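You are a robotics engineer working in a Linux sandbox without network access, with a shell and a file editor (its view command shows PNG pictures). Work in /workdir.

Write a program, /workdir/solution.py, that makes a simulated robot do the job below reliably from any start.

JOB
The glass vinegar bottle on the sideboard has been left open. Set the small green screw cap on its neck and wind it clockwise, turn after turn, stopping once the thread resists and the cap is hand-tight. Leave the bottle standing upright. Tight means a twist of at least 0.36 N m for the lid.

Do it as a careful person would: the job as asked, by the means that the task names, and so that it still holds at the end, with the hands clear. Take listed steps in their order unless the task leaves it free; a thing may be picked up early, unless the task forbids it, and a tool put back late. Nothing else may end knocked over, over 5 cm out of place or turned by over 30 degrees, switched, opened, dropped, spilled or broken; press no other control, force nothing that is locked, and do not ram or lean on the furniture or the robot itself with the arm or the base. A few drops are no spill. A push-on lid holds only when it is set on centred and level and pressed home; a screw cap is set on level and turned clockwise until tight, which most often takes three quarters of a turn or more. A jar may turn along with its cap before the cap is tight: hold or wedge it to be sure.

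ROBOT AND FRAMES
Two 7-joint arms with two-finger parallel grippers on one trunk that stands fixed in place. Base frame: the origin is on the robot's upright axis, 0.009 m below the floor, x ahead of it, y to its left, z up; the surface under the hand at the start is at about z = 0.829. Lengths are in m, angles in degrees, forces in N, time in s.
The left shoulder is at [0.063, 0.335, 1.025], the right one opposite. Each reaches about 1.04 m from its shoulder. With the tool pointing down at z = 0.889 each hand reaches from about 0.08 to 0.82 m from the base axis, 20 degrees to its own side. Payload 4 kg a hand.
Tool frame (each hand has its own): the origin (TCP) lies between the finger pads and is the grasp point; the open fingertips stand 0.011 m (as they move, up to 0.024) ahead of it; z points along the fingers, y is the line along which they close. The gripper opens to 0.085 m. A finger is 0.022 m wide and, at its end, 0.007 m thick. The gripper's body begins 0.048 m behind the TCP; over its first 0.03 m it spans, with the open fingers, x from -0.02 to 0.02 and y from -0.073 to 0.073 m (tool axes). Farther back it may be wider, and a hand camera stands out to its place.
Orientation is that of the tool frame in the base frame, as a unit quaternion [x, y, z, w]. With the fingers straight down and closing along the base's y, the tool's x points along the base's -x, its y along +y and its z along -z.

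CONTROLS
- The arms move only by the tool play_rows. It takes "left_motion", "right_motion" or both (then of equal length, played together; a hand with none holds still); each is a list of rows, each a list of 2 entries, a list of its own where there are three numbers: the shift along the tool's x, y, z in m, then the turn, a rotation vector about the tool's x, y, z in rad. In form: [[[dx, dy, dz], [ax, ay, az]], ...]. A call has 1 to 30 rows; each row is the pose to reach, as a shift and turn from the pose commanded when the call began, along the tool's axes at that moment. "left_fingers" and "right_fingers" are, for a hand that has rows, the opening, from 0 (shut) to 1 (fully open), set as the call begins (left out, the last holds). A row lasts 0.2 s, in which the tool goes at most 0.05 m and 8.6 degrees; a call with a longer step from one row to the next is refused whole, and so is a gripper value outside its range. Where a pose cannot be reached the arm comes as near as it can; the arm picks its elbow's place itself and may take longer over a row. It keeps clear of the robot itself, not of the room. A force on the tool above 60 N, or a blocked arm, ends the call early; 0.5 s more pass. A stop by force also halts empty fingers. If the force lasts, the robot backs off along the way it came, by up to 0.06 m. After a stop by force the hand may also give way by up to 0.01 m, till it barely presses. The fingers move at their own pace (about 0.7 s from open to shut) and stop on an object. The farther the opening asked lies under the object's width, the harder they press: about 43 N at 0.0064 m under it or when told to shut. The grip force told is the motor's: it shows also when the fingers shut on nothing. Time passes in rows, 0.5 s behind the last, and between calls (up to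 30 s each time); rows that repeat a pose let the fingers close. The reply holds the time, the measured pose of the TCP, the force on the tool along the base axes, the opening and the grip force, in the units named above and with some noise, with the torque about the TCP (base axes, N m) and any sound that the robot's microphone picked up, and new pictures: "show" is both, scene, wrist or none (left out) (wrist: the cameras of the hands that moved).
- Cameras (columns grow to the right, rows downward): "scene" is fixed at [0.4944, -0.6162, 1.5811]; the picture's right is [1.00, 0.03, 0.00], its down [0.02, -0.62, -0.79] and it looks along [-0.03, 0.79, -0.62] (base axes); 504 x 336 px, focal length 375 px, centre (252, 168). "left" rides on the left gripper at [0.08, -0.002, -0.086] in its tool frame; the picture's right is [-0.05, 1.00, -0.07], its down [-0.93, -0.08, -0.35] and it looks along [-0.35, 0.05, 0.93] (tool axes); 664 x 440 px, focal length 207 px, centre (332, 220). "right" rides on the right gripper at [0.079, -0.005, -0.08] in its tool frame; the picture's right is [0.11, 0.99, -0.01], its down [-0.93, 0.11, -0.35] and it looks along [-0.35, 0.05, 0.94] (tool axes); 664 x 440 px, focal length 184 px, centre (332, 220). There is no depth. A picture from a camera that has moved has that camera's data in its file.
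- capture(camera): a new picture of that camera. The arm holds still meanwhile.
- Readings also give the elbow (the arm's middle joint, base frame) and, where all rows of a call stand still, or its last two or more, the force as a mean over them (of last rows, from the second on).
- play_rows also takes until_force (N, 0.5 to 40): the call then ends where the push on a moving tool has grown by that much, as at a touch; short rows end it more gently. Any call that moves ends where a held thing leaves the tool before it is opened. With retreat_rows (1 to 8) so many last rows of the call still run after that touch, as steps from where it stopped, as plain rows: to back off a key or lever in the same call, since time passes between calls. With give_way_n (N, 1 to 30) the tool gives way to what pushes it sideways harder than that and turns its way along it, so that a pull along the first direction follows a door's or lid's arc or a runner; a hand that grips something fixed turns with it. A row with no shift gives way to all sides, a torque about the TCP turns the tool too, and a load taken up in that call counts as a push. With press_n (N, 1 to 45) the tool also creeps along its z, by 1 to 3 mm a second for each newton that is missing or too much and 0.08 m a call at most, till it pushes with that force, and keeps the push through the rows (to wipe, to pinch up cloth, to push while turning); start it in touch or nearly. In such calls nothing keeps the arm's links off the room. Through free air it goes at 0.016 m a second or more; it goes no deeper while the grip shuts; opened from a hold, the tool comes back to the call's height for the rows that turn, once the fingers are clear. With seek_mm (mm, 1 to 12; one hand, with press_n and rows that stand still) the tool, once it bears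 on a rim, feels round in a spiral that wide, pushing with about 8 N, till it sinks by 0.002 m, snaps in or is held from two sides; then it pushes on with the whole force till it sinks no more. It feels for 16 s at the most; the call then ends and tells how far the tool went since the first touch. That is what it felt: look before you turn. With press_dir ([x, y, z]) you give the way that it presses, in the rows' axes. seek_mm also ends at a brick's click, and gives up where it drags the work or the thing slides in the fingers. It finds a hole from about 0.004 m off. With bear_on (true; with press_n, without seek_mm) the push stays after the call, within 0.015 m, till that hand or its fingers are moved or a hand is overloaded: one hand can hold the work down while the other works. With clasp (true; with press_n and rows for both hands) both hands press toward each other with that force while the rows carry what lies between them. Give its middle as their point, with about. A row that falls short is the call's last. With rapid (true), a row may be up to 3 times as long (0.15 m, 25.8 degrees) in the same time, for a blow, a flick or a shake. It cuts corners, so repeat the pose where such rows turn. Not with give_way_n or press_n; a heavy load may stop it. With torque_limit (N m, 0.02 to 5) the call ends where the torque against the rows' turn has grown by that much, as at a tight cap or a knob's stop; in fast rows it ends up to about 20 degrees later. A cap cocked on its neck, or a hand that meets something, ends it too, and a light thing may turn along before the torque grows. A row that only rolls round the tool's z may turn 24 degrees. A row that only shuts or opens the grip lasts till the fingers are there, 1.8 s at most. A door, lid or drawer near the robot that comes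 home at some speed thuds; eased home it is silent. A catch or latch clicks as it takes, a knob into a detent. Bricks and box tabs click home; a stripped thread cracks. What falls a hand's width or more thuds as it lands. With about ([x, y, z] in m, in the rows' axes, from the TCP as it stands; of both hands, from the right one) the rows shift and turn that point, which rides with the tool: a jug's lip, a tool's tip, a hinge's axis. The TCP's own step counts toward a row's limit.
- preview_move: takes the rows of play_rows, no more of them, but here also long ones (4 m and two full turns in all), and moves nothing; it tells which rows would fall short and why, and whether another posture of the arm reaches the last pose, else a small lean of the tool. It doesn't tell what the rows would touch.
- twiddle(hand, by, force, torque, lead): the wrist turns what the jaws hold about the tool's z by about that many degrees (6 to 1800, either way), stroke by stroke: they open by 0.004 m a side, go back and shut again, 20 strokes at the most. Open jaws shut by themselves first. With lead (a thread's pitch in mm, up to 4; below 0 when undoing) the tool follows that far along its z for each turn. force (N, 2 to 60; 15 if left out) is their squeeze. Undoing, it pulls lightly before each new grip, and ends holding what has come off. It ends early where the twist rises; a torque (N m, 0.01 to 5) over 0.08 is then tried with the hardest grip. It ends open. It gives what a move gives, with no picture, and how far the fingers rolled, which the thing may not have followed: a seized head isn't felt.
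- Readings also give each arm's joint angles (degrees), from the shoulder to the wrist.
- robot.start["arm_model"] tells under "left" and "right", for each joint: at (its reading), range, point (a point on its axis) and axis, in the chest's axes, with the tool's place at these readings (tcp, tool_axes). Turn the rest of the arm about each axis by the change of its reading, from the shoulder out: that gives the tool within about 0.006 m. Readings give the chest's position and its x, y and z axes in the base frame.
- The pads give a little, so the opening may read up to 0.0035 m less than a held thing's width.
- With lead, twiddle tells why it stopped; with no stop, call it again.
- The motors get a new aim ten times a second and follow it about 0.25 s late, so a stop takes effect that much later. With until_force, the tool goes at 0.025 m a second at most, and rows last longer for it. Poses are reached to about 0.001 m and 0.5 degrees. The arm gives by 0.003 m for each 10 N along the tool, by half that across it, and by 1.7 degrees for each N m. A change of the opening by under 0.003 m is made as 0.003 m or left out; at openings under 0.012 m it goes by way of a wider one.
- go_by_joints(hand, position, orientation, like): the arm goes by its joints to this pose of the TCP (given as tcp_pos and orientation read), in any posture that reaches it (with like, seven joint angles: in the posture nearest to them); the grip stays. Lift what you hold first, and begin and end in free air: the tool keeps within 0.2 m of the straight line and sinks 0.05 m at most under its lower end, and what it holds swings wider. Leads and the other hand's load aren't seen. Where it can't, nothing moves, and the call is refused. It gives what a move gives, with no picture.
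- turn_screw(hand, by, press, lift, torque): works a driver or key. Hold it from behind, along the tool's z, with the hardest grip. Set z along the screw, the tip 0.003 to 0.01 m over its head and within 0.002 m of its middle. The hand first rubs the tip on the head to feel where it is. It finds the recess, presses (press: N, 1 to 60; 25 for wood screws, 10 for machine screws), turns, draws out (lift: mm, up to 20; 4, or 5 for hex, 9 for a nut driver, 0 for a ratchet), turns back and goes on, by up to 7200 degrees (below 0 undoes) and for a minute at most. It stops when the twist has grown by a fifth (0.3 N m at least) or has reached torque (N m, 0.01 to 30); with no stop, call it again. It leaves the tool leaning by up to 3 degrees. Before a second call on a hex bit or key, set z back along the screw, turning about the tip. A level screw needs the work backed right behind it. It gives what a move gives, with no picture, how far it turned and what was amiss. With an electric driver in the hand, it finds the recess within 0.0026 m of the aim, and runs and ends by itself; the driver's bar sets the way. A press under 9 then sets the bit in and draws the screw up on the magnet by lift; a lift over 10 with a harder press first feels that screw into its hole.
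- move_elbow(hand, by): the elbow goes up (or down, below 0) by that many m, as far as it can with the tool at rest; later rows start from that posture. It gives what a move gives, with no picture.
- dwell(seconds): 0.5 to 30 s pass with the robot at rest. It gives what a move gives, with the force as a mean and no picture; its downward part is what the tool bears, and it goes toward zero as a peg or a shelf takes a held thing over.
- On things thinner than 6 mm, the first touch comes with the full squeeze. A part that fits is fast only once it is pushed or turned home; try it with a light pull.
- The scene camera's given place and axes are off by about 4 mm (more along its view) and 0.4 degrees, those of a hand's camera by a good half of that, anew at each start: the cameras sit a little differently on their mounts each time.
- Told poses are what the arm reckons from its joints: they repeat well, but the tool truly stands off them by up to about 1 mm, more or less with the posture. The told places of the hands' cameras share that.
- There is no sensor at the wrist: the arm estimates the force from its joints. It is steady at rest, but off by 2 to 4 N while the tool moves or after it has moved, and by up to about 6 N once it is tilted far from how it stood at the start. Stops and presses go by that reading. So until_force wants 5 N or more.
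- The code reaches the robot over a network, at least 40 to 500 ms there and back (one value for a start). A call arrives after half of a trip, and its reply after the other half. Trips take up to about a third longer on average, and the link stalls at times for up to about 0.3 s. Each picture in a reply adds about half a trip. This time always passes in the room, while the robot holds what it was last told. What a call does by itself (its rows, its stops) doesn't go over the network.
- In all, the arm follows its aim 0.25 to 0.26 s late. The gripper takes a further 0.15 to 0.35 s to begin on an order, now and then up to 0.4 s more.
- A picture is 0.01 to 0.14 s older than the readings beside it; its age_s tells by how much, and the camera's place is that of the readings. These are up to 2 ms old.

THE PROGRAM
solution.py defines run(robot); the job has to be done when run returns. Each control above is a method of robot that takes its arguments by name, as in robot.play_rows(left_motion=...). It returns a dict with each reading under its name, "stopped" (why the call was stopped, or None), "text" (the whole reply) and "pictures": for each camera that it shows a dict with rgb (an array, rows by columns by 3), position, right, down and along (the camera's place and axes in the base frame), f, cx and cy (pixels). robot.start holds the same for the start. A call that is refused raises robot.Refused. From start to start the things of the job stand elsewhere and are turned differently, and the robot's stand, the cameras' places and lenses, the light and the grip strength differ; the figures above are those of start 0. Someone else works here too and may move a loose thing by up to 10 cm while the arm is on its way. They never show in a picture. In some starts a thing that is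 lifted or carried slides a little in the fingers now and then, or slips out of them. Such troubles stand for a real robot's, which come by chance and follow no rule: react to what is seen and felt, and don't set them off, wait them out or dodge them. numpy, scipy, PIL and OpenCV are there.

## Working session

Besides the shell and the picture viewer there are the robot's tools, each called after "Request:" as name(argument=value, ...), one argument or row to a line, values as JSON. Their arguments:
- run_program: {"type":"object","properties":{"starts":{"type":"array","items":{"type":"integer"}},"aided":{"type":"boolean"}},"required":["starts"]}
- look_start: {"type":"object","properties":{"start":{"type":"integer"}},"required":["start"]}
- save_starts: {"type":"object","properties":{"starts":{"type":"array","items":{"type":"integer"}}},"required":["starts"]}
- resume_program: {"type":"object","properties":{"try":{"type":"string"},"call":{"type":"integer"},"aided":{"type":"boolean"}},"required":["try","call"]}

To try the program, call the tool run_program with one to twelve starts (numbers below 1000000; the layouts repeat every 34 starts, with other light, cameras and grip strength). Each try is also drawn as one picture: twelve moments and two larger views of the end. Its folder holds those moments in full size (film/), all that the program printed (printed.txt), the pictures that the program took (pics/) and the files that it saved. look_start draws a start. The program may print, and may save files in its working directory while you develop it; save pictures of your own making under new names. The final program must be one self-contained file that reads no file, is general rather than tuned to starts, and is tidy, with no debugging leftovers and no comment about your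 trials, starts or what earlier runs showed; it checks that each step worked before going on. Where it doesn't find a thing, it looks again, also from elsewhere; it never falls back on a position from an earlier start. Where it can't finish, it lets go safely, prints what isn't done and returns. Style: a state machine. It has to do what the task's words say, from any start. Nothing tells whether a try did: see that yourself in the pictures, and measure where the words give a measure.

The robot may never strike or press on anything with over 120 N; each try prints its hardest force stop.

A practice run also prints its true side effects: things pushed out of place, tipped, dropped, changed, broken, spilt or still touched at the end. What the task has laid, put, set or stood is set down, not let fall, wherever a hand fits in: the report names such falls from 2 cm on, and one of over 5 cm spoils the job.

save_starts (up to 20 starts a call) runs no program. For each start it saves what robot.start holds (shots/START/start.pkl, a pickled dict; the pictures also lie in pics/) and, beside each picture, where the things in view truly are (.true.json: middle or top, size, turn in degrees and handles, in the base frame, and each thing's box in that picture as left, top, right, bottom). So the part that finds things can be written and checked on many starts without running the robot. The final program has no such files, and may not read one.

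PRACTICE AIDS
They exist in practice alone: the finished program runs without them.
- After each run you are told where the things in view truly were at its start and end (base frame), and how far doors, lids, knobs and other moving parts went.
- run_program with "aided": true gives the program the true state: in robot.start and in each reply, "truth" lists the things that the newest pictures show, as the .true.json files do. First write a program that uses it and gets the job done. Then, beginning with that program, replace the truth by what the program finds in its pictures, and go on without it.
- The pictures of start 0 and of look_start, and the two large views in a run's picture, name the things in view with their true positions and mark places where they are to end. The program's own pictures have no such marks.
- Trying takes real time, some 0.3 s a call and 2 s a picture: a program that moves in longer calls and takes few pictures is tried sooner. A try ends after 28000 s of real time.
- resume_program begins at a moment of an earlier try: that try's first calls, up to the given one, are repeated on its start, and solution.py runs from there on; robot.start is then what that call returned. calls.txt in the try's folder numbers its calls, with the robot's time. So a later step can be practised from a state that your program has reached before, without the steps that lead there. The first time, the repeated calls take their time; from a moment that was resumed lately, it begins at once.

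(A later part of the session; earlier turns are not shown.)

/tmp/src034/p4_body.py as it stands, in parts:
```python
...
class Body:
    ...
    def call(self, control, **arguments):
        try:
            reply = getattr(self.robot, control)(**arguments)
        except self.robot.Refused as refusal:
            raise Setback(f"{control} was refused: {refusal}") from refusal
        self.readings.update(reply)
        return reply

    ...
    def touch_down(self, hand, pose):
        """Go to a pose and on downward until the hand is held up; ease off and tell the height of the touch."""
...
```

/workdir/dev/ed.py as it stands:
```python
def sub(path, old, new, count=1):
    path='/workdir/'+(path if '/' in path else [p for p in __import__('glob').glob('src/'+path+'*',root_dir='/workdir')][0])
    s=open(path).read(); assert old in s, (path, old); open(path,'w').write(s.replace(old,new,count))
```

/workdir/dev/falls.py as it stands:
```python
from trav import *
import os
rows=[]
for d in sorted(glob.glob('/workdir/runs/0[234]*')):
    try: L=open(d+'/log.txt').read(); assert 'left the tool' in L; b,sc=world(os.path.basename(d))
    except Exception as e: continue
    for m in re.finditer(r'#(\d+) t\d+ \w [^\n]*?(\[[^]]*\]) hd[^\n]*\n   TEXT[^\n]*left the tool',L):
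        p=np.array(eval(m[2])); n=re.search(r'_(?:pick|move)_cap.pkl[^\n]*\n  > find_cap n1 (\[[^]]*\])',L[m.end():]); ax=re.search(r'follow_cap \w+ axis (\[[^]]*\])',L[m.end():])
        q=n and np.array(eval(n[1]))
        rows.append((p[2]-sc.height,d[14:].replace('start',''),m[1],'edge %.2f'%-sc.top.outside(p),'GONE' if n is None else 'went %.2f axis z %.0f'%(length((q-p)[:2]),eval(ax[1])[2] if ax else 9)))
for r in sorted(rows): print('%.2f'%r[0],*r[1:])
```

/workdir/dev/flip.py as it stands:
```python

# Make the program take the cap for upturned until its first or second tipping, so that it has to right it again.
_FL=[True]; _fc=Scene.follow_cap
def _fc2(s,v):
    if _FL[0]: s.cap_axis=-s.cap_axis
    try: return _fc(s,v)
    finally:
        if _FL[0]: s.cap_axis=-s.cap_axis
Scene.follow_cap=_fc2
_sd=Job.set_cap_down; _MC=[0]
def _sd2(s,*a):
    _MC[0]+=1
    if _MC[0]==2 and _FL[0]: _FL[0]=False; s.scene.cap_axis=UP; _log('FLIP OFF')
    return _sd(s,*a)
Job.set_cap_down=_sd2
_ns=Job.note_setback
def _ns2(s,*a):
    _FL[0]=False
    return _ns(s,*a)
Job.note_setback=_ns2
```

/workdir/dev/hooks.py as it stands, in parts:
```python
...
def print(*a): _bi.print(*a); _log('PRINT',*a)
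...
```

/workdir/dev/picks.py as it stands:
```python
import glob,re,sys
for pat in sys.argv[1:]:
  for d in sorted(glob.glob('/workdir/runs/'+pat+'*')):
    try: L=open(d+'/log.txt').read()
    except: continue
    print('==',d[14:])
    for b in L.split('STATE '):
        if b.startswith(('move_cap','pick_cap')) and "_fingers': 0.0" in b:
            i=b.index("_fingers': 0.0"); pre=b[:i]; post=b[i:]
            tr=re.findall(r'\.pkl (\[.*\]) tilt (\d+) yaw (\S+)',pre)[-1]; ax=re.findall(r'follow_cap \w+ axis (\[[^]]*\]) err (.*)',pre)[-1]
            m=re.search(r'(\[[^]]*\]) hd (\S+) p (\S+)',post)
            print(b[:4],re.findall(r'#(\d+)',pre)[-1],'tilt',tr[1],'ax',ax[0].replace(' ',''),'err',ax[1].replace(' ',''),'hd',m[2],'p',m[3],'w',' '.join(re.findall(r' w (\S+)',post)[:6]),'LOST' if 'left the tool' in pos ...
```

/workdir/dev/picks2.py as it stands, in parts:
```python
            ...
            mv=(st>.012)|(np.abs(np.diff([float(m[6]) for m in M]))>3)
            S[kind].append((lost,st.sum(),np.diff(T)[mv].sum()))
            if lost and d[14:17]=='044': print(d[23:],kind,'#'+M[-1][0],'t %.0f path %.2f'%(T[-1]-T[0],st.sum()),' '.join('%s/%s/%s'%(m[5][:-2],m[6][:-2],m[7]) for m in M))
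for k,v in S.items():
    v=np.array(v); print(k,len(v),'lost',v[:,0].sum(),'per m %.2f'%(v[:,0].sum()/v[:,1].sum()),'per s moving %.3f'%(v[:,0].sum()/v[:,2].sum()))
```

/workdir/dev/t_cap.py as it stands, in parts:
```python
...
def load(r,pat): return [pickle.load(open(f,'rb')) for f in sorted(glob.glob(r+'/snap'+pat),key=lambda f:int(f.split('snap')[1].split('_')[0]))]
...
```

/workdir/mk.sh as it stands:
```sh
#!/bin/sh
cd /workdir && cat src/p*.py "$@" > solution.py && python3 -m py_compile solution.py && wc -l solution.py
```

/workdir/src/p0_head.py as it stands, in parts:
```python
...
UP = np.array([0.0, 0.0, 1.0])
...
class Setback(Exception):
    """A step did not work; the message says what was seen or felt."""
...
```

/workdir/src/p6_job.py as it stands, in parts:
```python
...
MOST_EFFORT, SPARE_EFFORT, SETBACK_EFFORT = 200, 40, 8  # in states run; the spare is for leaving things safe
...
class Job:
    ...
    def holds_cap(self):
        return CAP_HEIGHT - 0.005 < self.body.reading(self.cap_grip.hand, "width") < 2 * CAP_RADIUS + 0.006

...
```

```bash
cd /workdir; sed -e "s/S\[kind\].append/S[kind,'flat' if float(M[0][7])<22 else 'askew' if float(M[0][7])>32.2 else 'round','steep' if float(M[0][6])>50 else 'shallow'].append/" -e "/d\[14:17\]=='044'/d" -e "s/in S.items()/in sorted(S.items())/" dev/picks2.py > /tmp/p3.py; python3 /tmp/p3.py; echo; awk '/STATE move_cap/{n++} n==1' runs/044_start241/log.txt | cut -c1-190 | head -48
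```

```text
('normal', 'round', 'shallow') 43 lost 6.0 per m 0.36 per s moving 0.013
('normal', 'round', 'steep') 31 lost 3.0 per m 0.19 per s moving 0.011
('relay', 'askew', 'shallow') 2 lost 0.0 per m 0.00 per s moving 0.000
('relay', 'askew', 'steep') 2 lost 1.0 per m 2.08 per s moving 0.045
('relay', 'flat', 'shallow') 1 lost 0.0 per m 0.00 per s moving 0.000
('relay', 'flat', 'steep') 4 lost 0.0 per m 0.00 per s moving 0.000
('relay', 'round', 'shallow') 7 lost 2.0 per m 1.00 per s moving 0.028
('relay', 'round', 'steep') 9 lost 3.0 per m 1.72 per s moving 0.038
('tip', 'askew', 'shallow') 6 lost 4.0 per m 2.16 per s moving 0.048
('tip', 'flat', 'shallow') 1 lost 1.0 per m 6.38 per s moving 0.143
('tip', 'round', 'shallow') 90 lost 32.0 per m 0.96 per s moving 0.020

STATE move_cap #17
  > plan_cap_move room 0 R0/30/0 -> R-80/122/0 [0.692, 0.058, 0.814]
  #18 t55 L 0  [0.4498, 0.34, 1.2498] hd 8.0 p 44.8 w 50.4 F [1.4, -1.5, -3.6] elb 4 sp 23 [6, -19, 0, 101, 12, 55, -17]
  #19 t57 R 1 {'right_fingers': 0.59} [0.4498, -0.3402, 1.2503] hd -8.0 p 45.1 w 50.4 F [-3.1, 0.5, -0.8] elb 4 sp 24 [6, -19, 0, 100, 12, 55, -17]
  #20 t61 R 0  [0.5813, -0.1508, 1.1347] hd -4.1 p 37.6 w 50.4 F [-2.9, -0.6, -0.4] elb 6 sp 142 [34, 6, -1, 106, 56, 37, -77]
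  #21 t64 R 0  [0.7127, 0.0382, 0.9609] hd -0.1 p 30.0 w 50.4 F [-3.2, 1.0, -0.9] elb 4 sp 142 [44, 45, 1, 86, 93, 36, -120]
  #22 t66 R 0  [0.712, 0.0383, 0.9009] hd -0.1 p 30.0 w 50.4 F [-2.0, 1.9, -1.1] elb 3 sp 140 [44, 51, 1, 88, 103, 38, -132]
  #23 snap07_right_move_cap.pkl [0.766, 0.038, 0.823] tilt 0 yaw 48.0
  > find_cap n1 [0.7666, 0.0379, 0.8229] score 0.59 err [0.6, -0.1, -0.1]
  > follow_cap False axis [0.0, 0.0, 1.0] err [1.0, -0.2]
  #24 t68 R 4  [0.7563, 0.0379, 0.8704] hd 0.1 p 29.7 w 50.4 F [-3.3, 0.7, -1.0] elb 1 sp 145 [41, 57, 2, 81, 105, 35, -132]
  #25 snap08_right_move_cap.pkl [0.766, 0.038, 0.823] tilt 0 yaw 48.0
  > find_cap n1 [0.7675, 0.0381, 0.8229] score 0.59 err [1.5, 0.1, -0.1]
  > follow_cap False axis [0.0, 0.0, 1.0] err [0.8, -0.1]
  #26 t70 R 8  [0.7552, 0.0383, 0.8391] hd 0.2 p 29.7 w 50.4 F [-2.0, 1.2, -1.5] elb 2 sp 143 [41, 60, 1, 81, 109, 36, -137]
  #27 t72 R 2  [0.7553, 0.0381, 0.8374] hd 0.2 p 29.7 w 50.4 F [-2.2, 1.4, -1.9] elb 1 sp 143 [41, 60, 1, 81, 109, 36, -138]
  #28 t73 R 2  [0.7553, 0.038, 0.8352] hd 0.2 p 29.7 w 50.4 F [-3.1, 1.7, -1.3] elb 2 sp 142 [41, 60, 1, 81, 110, 36, -138]
  #29 t74 R 2  [0.7554, 0.0382, 0.8334] hd 0.2 p 29.7 w 50.4 F [-2.7, 1.0, -0.7] elb 1 sp 142 [41, 60, 1, 81, 110, 36, -138]
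  #30 t75 R 2  [0.7554, 0.0383, 0.8333] hd 0.2 p 29.6 w 50.4 F [-3.2, 0.9, 1.5] elb 2 sp 142 [41, 60, 1, 81, 110, 36, -138]
  #31 t76 R 3  [0.7553, 0.0385, 0.8354] hd 0.2 p 29.7 w 50.4 F [-1.8, 1.8, -2.0] elb 2 sp 142 [41, 60, 1, 81, 110, 36, -138]
  > touch_down 0.8333 (8.1 under)
  > touch err -0.3
  > find_cap n1 [0.7675, 0.0381, 0.8227] score 0.59 err [1.5, 0.1, -0.3]
  > follow_cap False axis [0.0, 0.0, 1.0] err [0.9, -0.1]
  #32 t78 R 2  [0.7553, 0.0382, 0.8369] hd 0.4 p 29.8 w 50.4 F [-2.4, 1.7, -2.1] elb 1 sp 143 [41, 60, 1, 81, 109, 36, -138]
  #33 t79 R 1 {'right_fingers': 0.0} [0.7553, 0.0381, 0.8369] hd 0.2 p 29.8 w 31.3 F [-2.4, 1.7, -2.1] elb 1 sp 143 [41, 60, 1, 81, 109, 36, -138]
  #34 t81 R 4  [0.7555, 0.0383, 0.8762] hd 0.2 p 29.8 w 31.3 F [-1.5, 1.2, -2.0] elb 4 sp 145 [41, 56, 1, 81, 104, 35, -131]
  #35 t85 R 0  [0.7512, 0.0187, 0.9234] hd -16.4 p 45.1 w 14.1 F [-2.3, 2.0, -1.7] elb 7 sp 114 [38, 51, 0, 68, 52, 38, -94] like [38, 50, 0, 64, 41, 41, -86]
   TEXT stopped (right hand): the held thing left the tool; the commanded pose is now the measured one ['stopped (right hand): the held thing left the tool; the commanded pose is now the mea
  cpu 2.2
PRINT MOVE_CAP: the right arm stopped (right hand): the held thing left the tool; the commanded pose is now the measured one
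STATE clear_hands #35
  #36 t87 R 9  [0.7516, 0.0189, 0.9585] hd -16.3 p 45.1 w 0.0 F [-3.7, 0.7, -2.3] elb 12 sp 106 [37, 48, -2, 65, 50, 42, -90]
  cpu 0.0
STATE put_cap_back #36
  #37 t91 R 0  [0.673, 0.0645, 0.9434] hd -0.0 p 30.0 w 0.0 F [-2.5, 1.3, -1.5] elb 4 sp 134 [49, 46, 1, 89, 94, 40, -125]
  #38 t92 R 0  [0.6726, 0.0643, 0.8835] hd -0.0 p 30.0 w 0.0 F [-2.3, 1.1, -1.2] elb 4 sp 132 [49, 52, 1, 90, 102, 41, -136]
  #39 t95 R 9  [0.6731, 0.0647, 0.846] hd -0.0 p 30.0 w 0.0 F [-2.5, 1.0, -1.7] elb 4 sp 130 [49, 56, 1, 90, 106, 42, -142]
  #40 t96 R 2  [0.6732, 0.065, 0.844] hd 0.1 p 30.0 w 0.0 F [-1.9, 0.7, -1.8] elb 3 sp 130 [49, 56, 1, 90, 106, 42, -142]
  #41 t97 R 2  [0.6731, 0.065, 0.8421] hd 0.1 p 30.0 w 0.0 F [-1.9, 1.0, -1.6] elb 4 sp 130 [49, 56, 1, 90, 107, 42, -143]
  #42 t98 R 2  [0.6731, 0.065, 0.8396] hd 0.1 p 30.0 w 0.0 F [-2.0, 0.7, -2.3] elb 3 sp 130 [49, 56, 1, 90, 107, 42, -143]
  #43 t100 R 2  [0.6734, 0.0651, 0.8387] hd -0.0 p 30.0 w 0.0 F [-1.6, 0.6, -1.9] elb 3 sp 130 [49, 57, 1, 90, 107, 42, -143]
  #44 t101 R 2  [0.673, 0.0651, 0.8361] hd -0.0 p 30.0 w 0.0 F [-1.3, 1.0, -1.4] elb 3 sp 130 [49, 57, 1, 90, 107, 42, -143]
  #45 t102 R 2  [0.6729, 0.0651, 0.835] hd -0.0 p 29.9 w 0.0 F [-0.9, 0.8, 0.3] elb 4 sp 129 [49, 57, 1, 90, 108, 43, -144]
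  #46 t103 R 2  [0.6729, 0.0653, 0.835] hd -0.1 p 29.8 w 0.0 F [-2.3, 0.3, 3.6] elb 3 sp 129 [49, 57, 1, 90, 107, 43, -143]
  #47 t104 R 3  [0.6729, 0.0653, 0.8371] hd -0.0 p 30.0 w 0.0 F [-0.6, 0.0, -2.1] elb 3 sp 130 [49, 57, 1, 90, 107, 43, -142]
  > touch_down 0.8350 (13.0 under)
  #48 t105 R 1  [0.6729, 0.0652, 0.8354] hd -0.0 p 30.0 w 0.0 F [-0.8, 0.4, -1.4] elb 4 sp 129 [49, 57, 1, 90, 107, 43, -143]
```

```bash
cd /workdir; python3 dev/picks.py 044_start247 044_start223 044_start229 | cut -c1-110; grep plan_cap_move runs/044_start247/log.txt; cd dev; python3 falls.py | grep 044_
```

```text
== 044_start247
move 35 tilt 0 ax [0.0,0.0,1.0] err [0.1,0.3] hd -9.9 p 30.3 w 31.2 31.2 31.2 31.2 31.2 31.2 
move 55 tilt 90 ax [-0.0,-1.0,0.0] err [-0.2,-1.1] hd -90.1 p 29.7 w 31.6 31.6 31.6 31.6 31.6 31.6 
move 82 tilt 178 ax [-0.0,-0.0,-1.0] err [3.0,-2.4] hd 0.3 p 30.1 w 31.2 31.2 31.2 0.0 LOST
move 116 tilt 180 ax [-0.0,-0.0,-1.0] err [0.1,0.4] hd 10.3 p 30.2 w 31.2 31.2 30.8 30.8 30.8 30.8 
move 141 tilt 180 ax [-0.0,-0.0,-1.0] err [0.0,0.1] hd 20.1 p 29.8 w 31.6 31.6 31.6 31.6 31.6 31.6 
move 162 tilt 90 ax [0.0,1.0,0.0] err [0.2,-0.6] hd -90.0 p 29.8 w 31.2 31.2 31.2 0.0 LOST
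== 044_start223
move 33 tilt 0 ax [0.0,0.0,1.0] err [1.2,-1.5] hd -40.4 p 30.0 w 31.3 31.3 31.3 3.5 LOST
move 70 tilt 180 ax [-0.0,-0.0,-1.0] err [0.9,-0.5] hd -10.0 p 30.3 w 30.8 30.8 30.8 30.8 30.8 30.8 
move 97 tilt 90 ax [-0.34,0.94,0.0] err [0.8,-0.9] hd -70.1 p 29.9 w 31.3 31.3 31.3 31.3 31.3 31.3 
pick 118 tilt 0 ax [0.0,0.0,1.0] err [1.1,-0.7] hd -45.0 p 55.3 w 31.3 31.3 
== 044_start229
move 35 tilt 0 ax [0.0,0.0,1.0] err [0.8,-0.8] hd -40.0 p 29.7 w 31.2 31.2 31.2 31.2 0.0 LOST
move 71 tilt 38 ax [-0.0,-0.0,-1.0] err [-42.8,51.9] hd -10.0 p 30.3 w 30.8 30.8 30.8 30.8 30.8 30.8 
move 93 tilt 90 ax [-0.98,0.17,0.0] err [0.6,-0.6] hd -10.0 p 30.1 w 31.2 31.2 0.0 LOST
move 124 tilt 90 ax [-0.64,-0.77,0.0] err [-0.5,0.4] hd 39.9 p 29.9 w 34.4 0.0 LOST
pick 156 tilt 0 ax [0.0,0.0,1.0] err [0.6,-0.2] hd -45.3 p 54.8 w 31.2 30.8 
  > plan_cap_move room 0 R-10/30/0 -> R-90/122/0 [0.717, 0.068, 0.822]
  > plan_cap_move room 0 L-90/30/0 -> L100/122/0 [0.747, -0.016, 0.82]
  > plan_cap_move room 0 R0/30/0 -> R-90/122/0 [0.717, 0.068, 0.82]
  > plan_cap_move room 0 L-80/30/0 -> L100/122/0 [0.747, -0.016, 0.82]
  > plan_cap_move room 0 R10/30/0 -> R-90/122/0 [0.717, 0.068, 0.82]
  > plan_cap_move room 0 L-90/30/0 -> L100/122/0 [0.747, -0.016, 0.82]
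  > plan_cap_move room 0 R20/30/0 -> R-90/122/0 [0.717, 0.068, 0.82]
  > plan_cap_move room 0 L-90/30/0 -> L100/122/0 [0.747, -0.016, 0.82]
0.03 044_241 84 edge 0.14 went 0.07 axis z -1
0.06 044_229 125 edge 0.12 went 0.05 axis z 1
0.06 044_235 55 edge 0.16 went 0.06 axis z -1
0.09 044_217 113 edge 0.20 went 0.02 axis z 1
0.09 044_211 33 edge 0.18 went 0.00 axis z 1
0.10 044_223 37 edge 0.18 went 0.10 axis z -1
0.11 044_247 85 edge 0.15 went 0.07 axis z -1
0.11 044_247 166 edge 0.10 GONE
0.11 044_241 35 edge 0.20 went 0.06 axis z -1
0.11 044_229 40 edge 0.21 went 0.18 axis z -1
0.11 044_229 95 edge 0.12 went 0.01 axis z 0
0.14 044_241 135 edge 0.04 went 0.16 axis z 1
0.18 044_217 82 edge 0.16 went 0.04 axis z 1
```

```bash
cd /workdir/dev; python3 - <<'E'
from ed import sub
sub('p6','''        body = self.body
        if self.cap_in_hand is not None and self.holds_cap():''','''        body = self.body
        body.call("dwell", seconds=1.0)  # fingers that have lost their hold take a moment to shut
        if self.cap_in_hand is not None and self.holds_cap():''')
sub('p6','''        felt = body.touch_down(hand, (tcp + 0.004 * UP, axes))''','''        if not self.holds_cap():
            raise Setback("the cap is no longer between the fingers")
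        felt = body.touch_down(hand, (tcp + 0.004 * UP, axes))''')
sub('p6','''        if missing:
            raise Setback(f"{missing} is not in sight")''','''        if missing:
            self.effort += SEARCH_EFFORT
            raise Setback(f"{missing} is not in sight")''')
sub('p6','''MOST_EFFORT, SPARE_EFFORT, SETBACK_EFFORT = 200, 40, 8  # in states run; the spare is for leaving things safe
''','''MOST_EFFORT, SPARE_EFFORT = 200, 60  # in states run; the spare is for leaving things safe
SETBACK_EFFORT, SEARCH_EFFORT = 8, 16
''')
sub('p3','(30.0, 122.0)]','(30.0, 119.0)]')
E
python3 - <<'E'
import glob,pickle
for r in ('044_start211','044_start229'):
    out=[]
    for f in sorted(glob.glob('/workdir/runs/%s/snap*.pkl'%r),key=lambda f:int(f.split('snap')[1].split('_')[0]))[-9:]:
        t=pickle.load(open(f,'rb'))['truth']['bottle']; out.append('%s %s %s'%(f.split('_',3)[-1][:-4],t['yaw'],t['tilt']))
    print(r,out)
E
grep "> stroke" ../runs/044_start211/log.txt | tail -2;  grep "> stroke" ../runs/044_start229/log.txt | tail -3; grep "> plan " ../runs/044_start2{11,29}/log.txt | cut -c1-140 | uniq | tail -20 | grep PICK; sed -i 's#/12\\d/#/1[12]\\d/0#' picks2.py
```

```text
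044_start211 ['pick_cap -18.0 0', 'hold_bottle -18.0 0', 'hold_bottle -18.0 0', 'seat_cap -18.0 0', 'seat_cap -18.0 0', 'wind -18.0 0', 'check -26.0 0', 'rest -26.0 0', 'rest -26.0 0']
044_start229 ['pick_cap 109.0 0', 'hold_bottle 109.0 0', 'hold_bottle 109.0 0', 'seat_cap 108.0 1', 'seat_cap 108.0 0', 'wind 108.0 0', 'check 100.0 0', 'rest 100.0 0', 'rest 100.0 0']
  > stroke [0.0, -0.02, 0.28, 0.32, 0.52] turned 270
  > stroke [0.0, 0.42, 0.6, 0.61, 0.55, 0.59, 0.37, 0.61, 0.61, 0.55, 0.48, 0.61, 0.49] turned 315
  > stroke [0.0, -0.11, 0.21, 0.53] turned 270
  > stroke [0.0, 0.46, 0.55, 0.53, 0.47, 0.29, 0.55, 0.46, 0.43, 0.38, 0.4] turned 315
  > stroke [0.0, 0.58, 0.53, 0.57, 0.63] turned 335
../runs/044_start211/log.txt:  > plan State.PICK_CAP room 30 pick L-50/55/0 hold R20/20/75 stroke 10..-35
../runs/044_start211/log.txt:  > plan State.PICK_CAP room 31 pick L-55/45/0 hold R20/20/75 stroke 10..-35
../runs/044_start229/log.txt:  > plan State.PICK_CAP room 6 pick L-55/55/0 hold R85/10/95 stroke 15..-30
../runs/044_start229/log.txt:  > plan State.PICK_CAP room 6 pick L-50/55/0 hold R85/10/95 stroke 15..-30
../runs/044_start229/log.txt:  > plan State.PICK_CAP room 6 pick L-45/55/0 hold R85/10/95 stroke 15..-30
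```

```bash
cd /workdir; ./mk.sh dev/hooks.py dev/flip.py
```

```text
1742 solution.py
```

Request:
run_program(
  starts=[208,214,220,226,232,238,244,250],
  aided=true,
)

```text
start 208: the program ran to its end; ended at 718 s after 309 calls; force stops 0; side effects: pantry vinegar bottle tipped; spilled 210 ml or g; pantry vinegar bottle was pushed out of place; something was spilt; picture: runs/045_start208/film.png
truly, at the start (base frame, m): condiment bottle middle [0.497, 0.58, 0.934], turned 166.0 degrees; box lid middle [0.504, 0.2, 0.924], turned -64.0 degrees; shoe box middle [0.504, 0.2, 0.878], turned -64.0 degrees; lid middle [0.508, 0.496, 0.826], turned 91.0 degrees
truly, at the end (base frame, m): condiment bottle middle [0.39, 0.676, 0.85], turned -125.0 degrees; box lid middle [0.504, 0.2, 0.924], turned -64.0 degrees; rolled socks middle [0.544, -0.284, 0.9], turned -6.0 degrees; rolled socks middle [0.546, -0.394, 0.887], turned 121.0 degrees; shoe box middle [0.504, 0.2, 0.878], turned -64.0 degrees; lid middle [0.398, 0.436, 0.826], turned -2.0 degrees
truly, parts that move: top sideboard drawer slides from 0 (shut) to 308 (open) mm: 0 at the start, 0 to 0 on the way, 0 at the end
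HOLD_BOTTLE: the open bottle is not to be seen where it stood
SURVEY: the upright vinegar bottle is not in sight
SURVEY: the upright vinegar bottle is not in sight
SURVEY: the upright vinegar bottle is not in sight
SURVEY: the upright vinegar bottle is not in sight
SURVEY: the upright vinegar bottle is not in sight
SURVEY: the upright vinegar bottle is not in sight
SURVEY: the upright vinegar bottle is not in sight
Not done: the cap is not on the bottle.

start 214: the program ran to its end; ended at 504 s after 301 calls; force stops 0; side effects: none; picture: runs/045_start214/film.png
truly, at the start (base frame, m): condiment bottle middle [0.872, 0.149, 0.937], turned 5.0 degrees; box lid middle [0.506, -0.274, 0.928], turned -135.0 degrees; shoe box middle [0.506, -0.274, 0.881], turned -135.0 degrees
truly, at the end (base frame, m): condiment bottle middle [0.872, 0.149, 0.937], turned 5.0 degrees; box lid middle [0.506, -0.274, 0.928], turned -135.0 degrees; shoe box middle [0.506, -0.274, 0.881], turned -135.0 degrees
truly, parts that move: top sideboard drawer slides from 0 (shut) to 308 (open) mm: 0 at the start, 0 to 0 on the way, 0 at the end
HOLD_BOTTLE: the left arm stopped in row 11 (left hand): the held thing left the tool; the commanded pose is now the measured one
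The cap is wound on by 290 degrees, to a twist of 0.62 N m.

start 220: the program ran to its end; ended at 565 s after 335 calls; force stops 0; side effects: none; picture: runs/045_start220/film.png
truly, at the start (base frame, m): condiment bottle middle [0.634, 0.838, 0.946], turned 117.0 degrees; box lid middle [0.5, 0.218, 0.937], turned -128.0 degrees; shoe box middle [0.5, 0.218, 0.89], turned -128.0 degrees
truly, at the end (base frame, m): condiment bottle middle [0.637, 0.838, 0.946], turned 117.0 degrees; box lid middle [0.5, 0.218, 0.937], turned -128.0 degrees; rolled socks middle [0.546, -0.38, 0.9], turned 122.0 degrees; rolled socks middle [0.541, -0.27, 0.9], turned 92.0 degrees; shoe box middle [0.5, 0.218, 0.89], turned -128.0 degrees
The cap is wound on by 315 degrees, to a twist of 0.53 N m.

start 226: the program ran to its end; ended at 1243 s after 578 calls; force stops 0; side effects: none; picture: runs/045_start226/film.png
truly, at the start (base frame, m): condiment bottle middle [0.774, 0.169, 0.932], turned -11.0 degrees; lid middle [0.658, 0.303, 1.026], turned 127.0 degrees; small spray bottle trigger middle [0.569, 0.477, 0.996], turned to -0.0 degrees (shut 0.0, open 20.0); cereal bowl middle [0.523, 0.265, 0.85], turned 112.0 degrees; water bottle middle [0.658, 0.303, 0.922], turned 127.0 degrees; small spray bottle middle [0.58, 0.449, 0.928], turned -69.0 degrees; lid middle [0.595, -0.165, 0.825], turned 89.0 degrees
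truly, at the end (base frame, m): condiment bottle middle [0.775, 0.168, 0.932], turned -12.0 degrees; lid middle [0.658, 0.303, 1.026], turned 127.0 degrees; small spray bottle trigger middle [0.569, 0.477, 0.996], turned to -0.0 degrees (shut 0.0, open 20.0); small spray bottle middle [0.58, 0.449, 0.928], turned -69.0 degrees; box lid middle [0.647, -0.485, 0.923], turned -90.0 degrees; water bottle middle [0.658, 0.303, 0.922], turned 127.0 degrees; cereal bowl middle [0.523, 0.265, 0.85], turned 112.0 degrees; lid middle [0.775, 0.168, 1.043], turned -101.0 degrees
truly, parts that move: small spray bottle trigger turns from 0 (shut) to 20 (open) degrees: -0 at the start, -0 to -0 on the way, -0 at the end; top sideboard drawer slides from 0 (shut) to 308 (open) mm: 0 at the start, 0 to 0 on the way, 0 at the end; middle sideboard drawer slides from 0 (shut) to 308 (open) mm: 0 at the start, 0 to 0 on the way, 0 at the end; left sideboard door turns from 0 (shut) to 108 (open) degrees: 0 at the start, 0 to 0 on the way, 0 at the end
HOLD_BOTTLE: the left arm stopped (left hand): the held thing left the tool; the commanded pose is now the measured one
MOVE_CAP: the left arm stopped (left hand): the held thing left the tool; the commanded pose is now the measured one
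MOVE_CAP: the cap is not to be seen where it lay
MOVE_CAP: the cap is not to be seen where it lay
MOVE_CAP: the cap is not to be seen where it lay
MOVE_CAP: the left arm stopped (left hand): the held thing left the tool; the commanded pose is now the measured one
MOVE_CAP: the right arm stopped in row 4 (right hand): the held thing left the tool; the commanded pose is now the measured one
MOVE_CAP: the right arm stopped in row 24 (right hand): the held thing left the tool; the commanded pose is now the measured one
MOVE_CAP: the left arm stopped in row 4 (left hand): the held thing left the tool; the commanded pose is now the measured one
The cap is wound on by 287 degrees, to a twist of 0.63 N m.

start 232: the program ran to its end; ended at 703 s after 430 calls; force stops 0; side effects: none; picture: runs/045_start232/film.png
truly, at the start (base frame, m): condiment bottle middle [0.798, -0.024, 0.945], turned 117.0 degrees; box lid middle [0.544, -0.226, 0.935], turned -121.0 degrees; shoe box middle [0.544, -0.226, 0.888], turned -121.0 degrees
truly, at the end (base frame, m): condiment bottle middle [0.797, -0.024, 0.945], turned 116.0 degrees; box lid middle [0.544, -0.226, 0.935], turned -121.0 degrees; shoe box middle [0.544, -0.226, 0.888], turned -121.0 degrees
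truly, parts that move: top sideboard drawer slides from 0 (shut) to 308 (open) mm: 0 at the start, 0 to 0 on the way, 0 at the end
MOVE_CAP: the left arm stopped in row 8 (left hand): the held thing left the tool; the commanded pose is now the measured one
HOLD_BOTTLE: the right arm stopped (right hand): the held thing left the tool; the commanded pose is now the measured one
MOVE_CAP: the left arm stopped (left hand): the held thing left the tool; the commanded pose is now the measured one
MOVE_CAP: the left arm stopped (left hand): the held thing left the tool; the commanded pose is now the measured one
The cap is wound on by 283 degrees, to a twist of 0.69 N m.

start 238: the program ran to its end; ended at 390 s after 207 calls; force stops 0; side effects: none; picture: runs/045_start238/film.png
truly, at the start (base frame, m): condiment bottle middle [0.708, 0.193, 0.946], turned 53.0 degrees; lid middle [0.608, 0.289, 1.039], turned 95.0 degrees; small spray bottle trigger middle [0.521, 0.447, 1.01], turned to -0.0 degrees (shut 0.0, open 20.0); cereal bowl middle [0.432, 0.165, 0.863], turned 131.0 degrees; small spray bottle middle [0.515, 0.417, 0.942], turned -100.0 degrees; water bottle middle [0.608, 0.289, 0.936], turned 95.0 degrees; lid middle [0.539, -0.19, 0.838], turned 90.0 degrees
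truly, at the end (base frame, m): condiment bottle middle [0.707, 0.193, 0.946], turned 51.0 degrees; lid middle [0.608, 0.289, 1.039], turned 95.0 degrees; small spray bottle middle [0.515, 0.417, 0.942], turned -100.0 degrees; lid middle [0.707, 0.193, 1.057], turned -91.0 degrees; water bottle middle [0.608, 0.289, 0.936], turned 95.0 degrees; box lid middle [0.535, -0.547, 0.936], turned -48.0 degrees; cereal bowl middle [0.432, 0.165, 0.863], turned 131.0 degrees; shoe box middle [0.535, -0.547, 0.89], turned -48.0 degrees
truly, parts that move: small spray bottle trigger turns from 0 (shut) to 20 (open) degrees: -0 at the start, -0 to -0 on the way, -0 at the end
MOVE_CAP: the right arm stopped in row 11 (right hand): the held thing left the tool; the commanded pose is now the measured one
The cap is wound on by 266 degrees, to a twist of 0.63 N m.

start 244: the program ran to its end; ended at 456 s after 247 calls; force stops 0; side effects: pantry vinegar bottle/cap on the floor; picture: runs/045_start244/film.png
truly, at the start (base frame, m): condiment bottle middle [0.57, 0.177, 0.929], turned 109.0 degrees; lid middle [0.501, 0.324, 1.023], turned 134.0 degrees; water bottle middle [0.501, 0.324, 0.919], turned 134.0 degrees; small spray bottle middle [0.402, 0.448, 0.925], turned -128.0 degrees; cereal bowl middle [0.369, 0.245, 0.847], turned 139.0 degrees; lid middle [0.503, -0.166, 0.822], turned 96.0 degrees
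truly, at the end (base frame, m): condiment bottle middle [0.57, 0.177, 0.929], turned 109.0 degrees; lid middle [0.501, 0.324, 1.023], turned 134.0 degrees; water bottle middle [0.501, 0.324, 0.919], turned 134.0 degrees; small spray bottle middle [0.402, 0.448, 0.925], turned -128.0 degrees; box lid middle [0.558, -0.506, 0.92], turned -70.0 degrees; cereal bowl middle [0.369, 0.245, 0.847], turned 139.0 degrees; shoe box middle [0.558, -0.506, 0.873], turned -70.0 degrees
truly, parts that move: small spray bottle trigger turns from 0 (shut) to 20 (open) degrees: -0 at the start, -0 to -0 on the way, -0 at the end; top sideboard drawer slides from 0 (shut) to 308 (open) mm: 0 at the start, 0 to 0 on the way, 0 at the end
MOVE_CAP: the right arm stopped (right hand): the held thing left the tool; the commanded pose is now the measured one
SURVEY: the cap is not in sight
SURVEY: the cap is not in sight
SURVEY: the cap is not in sight
SURVEY: the cap is not in sight
SURVEY: the cap is not in sight
SURVEY: the cap is not in sight
SURVEY: the cap is not in sight
SURVEY: the cap is not in sight
Not done: the cap is not on the bottle.

start 250: the program ran to its end; ended at 582 s after 342 calls; force stops 0; side effects: none; picture: runs/045_start250/film.png
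truly, at the start (base frame, m): condiment bottle middle [0.975, 0.092, 0.929], turned -122.0 degrees; box lid middle [0.561, -0.203, 0.92], turned -113.0 degrees; shoe box middle [0.561, -0.203, 0.873], turned -113.0 degrees
truly, at the end (base frame, m): condiment bottle middle [0.975, 0.091, 0.929], turned -121.0 degrees; box lid middle [0.561, -0.203, 0.92], turned -113.0 degrees; shoe box middle [0.561, -0.203, 0.873], turned -113.0 degrees
truly, parts that move: top sideboard drawer slides from 0 (shut) to 308 (open) mm: 0 at the start, 0 to 0 on the way, 0 at the end; small spray bottle trigger turns from 0 (shut) to 20 (open) degrees: -0 at the start, -0 to -0 on the way, -0 at the end; middle sideboard drawer slides from 0 (shut) to 308 (open) mm: 0 at the start, 0 to 0 on the way, 0 at the end
MOVE_CAP: the left arm stopped in row 29 (left hand): the held thing left the tool; the commanded pose is now the measured one
The cap is wound on by 279 degrees, to a twist of 0.63 N m.
```

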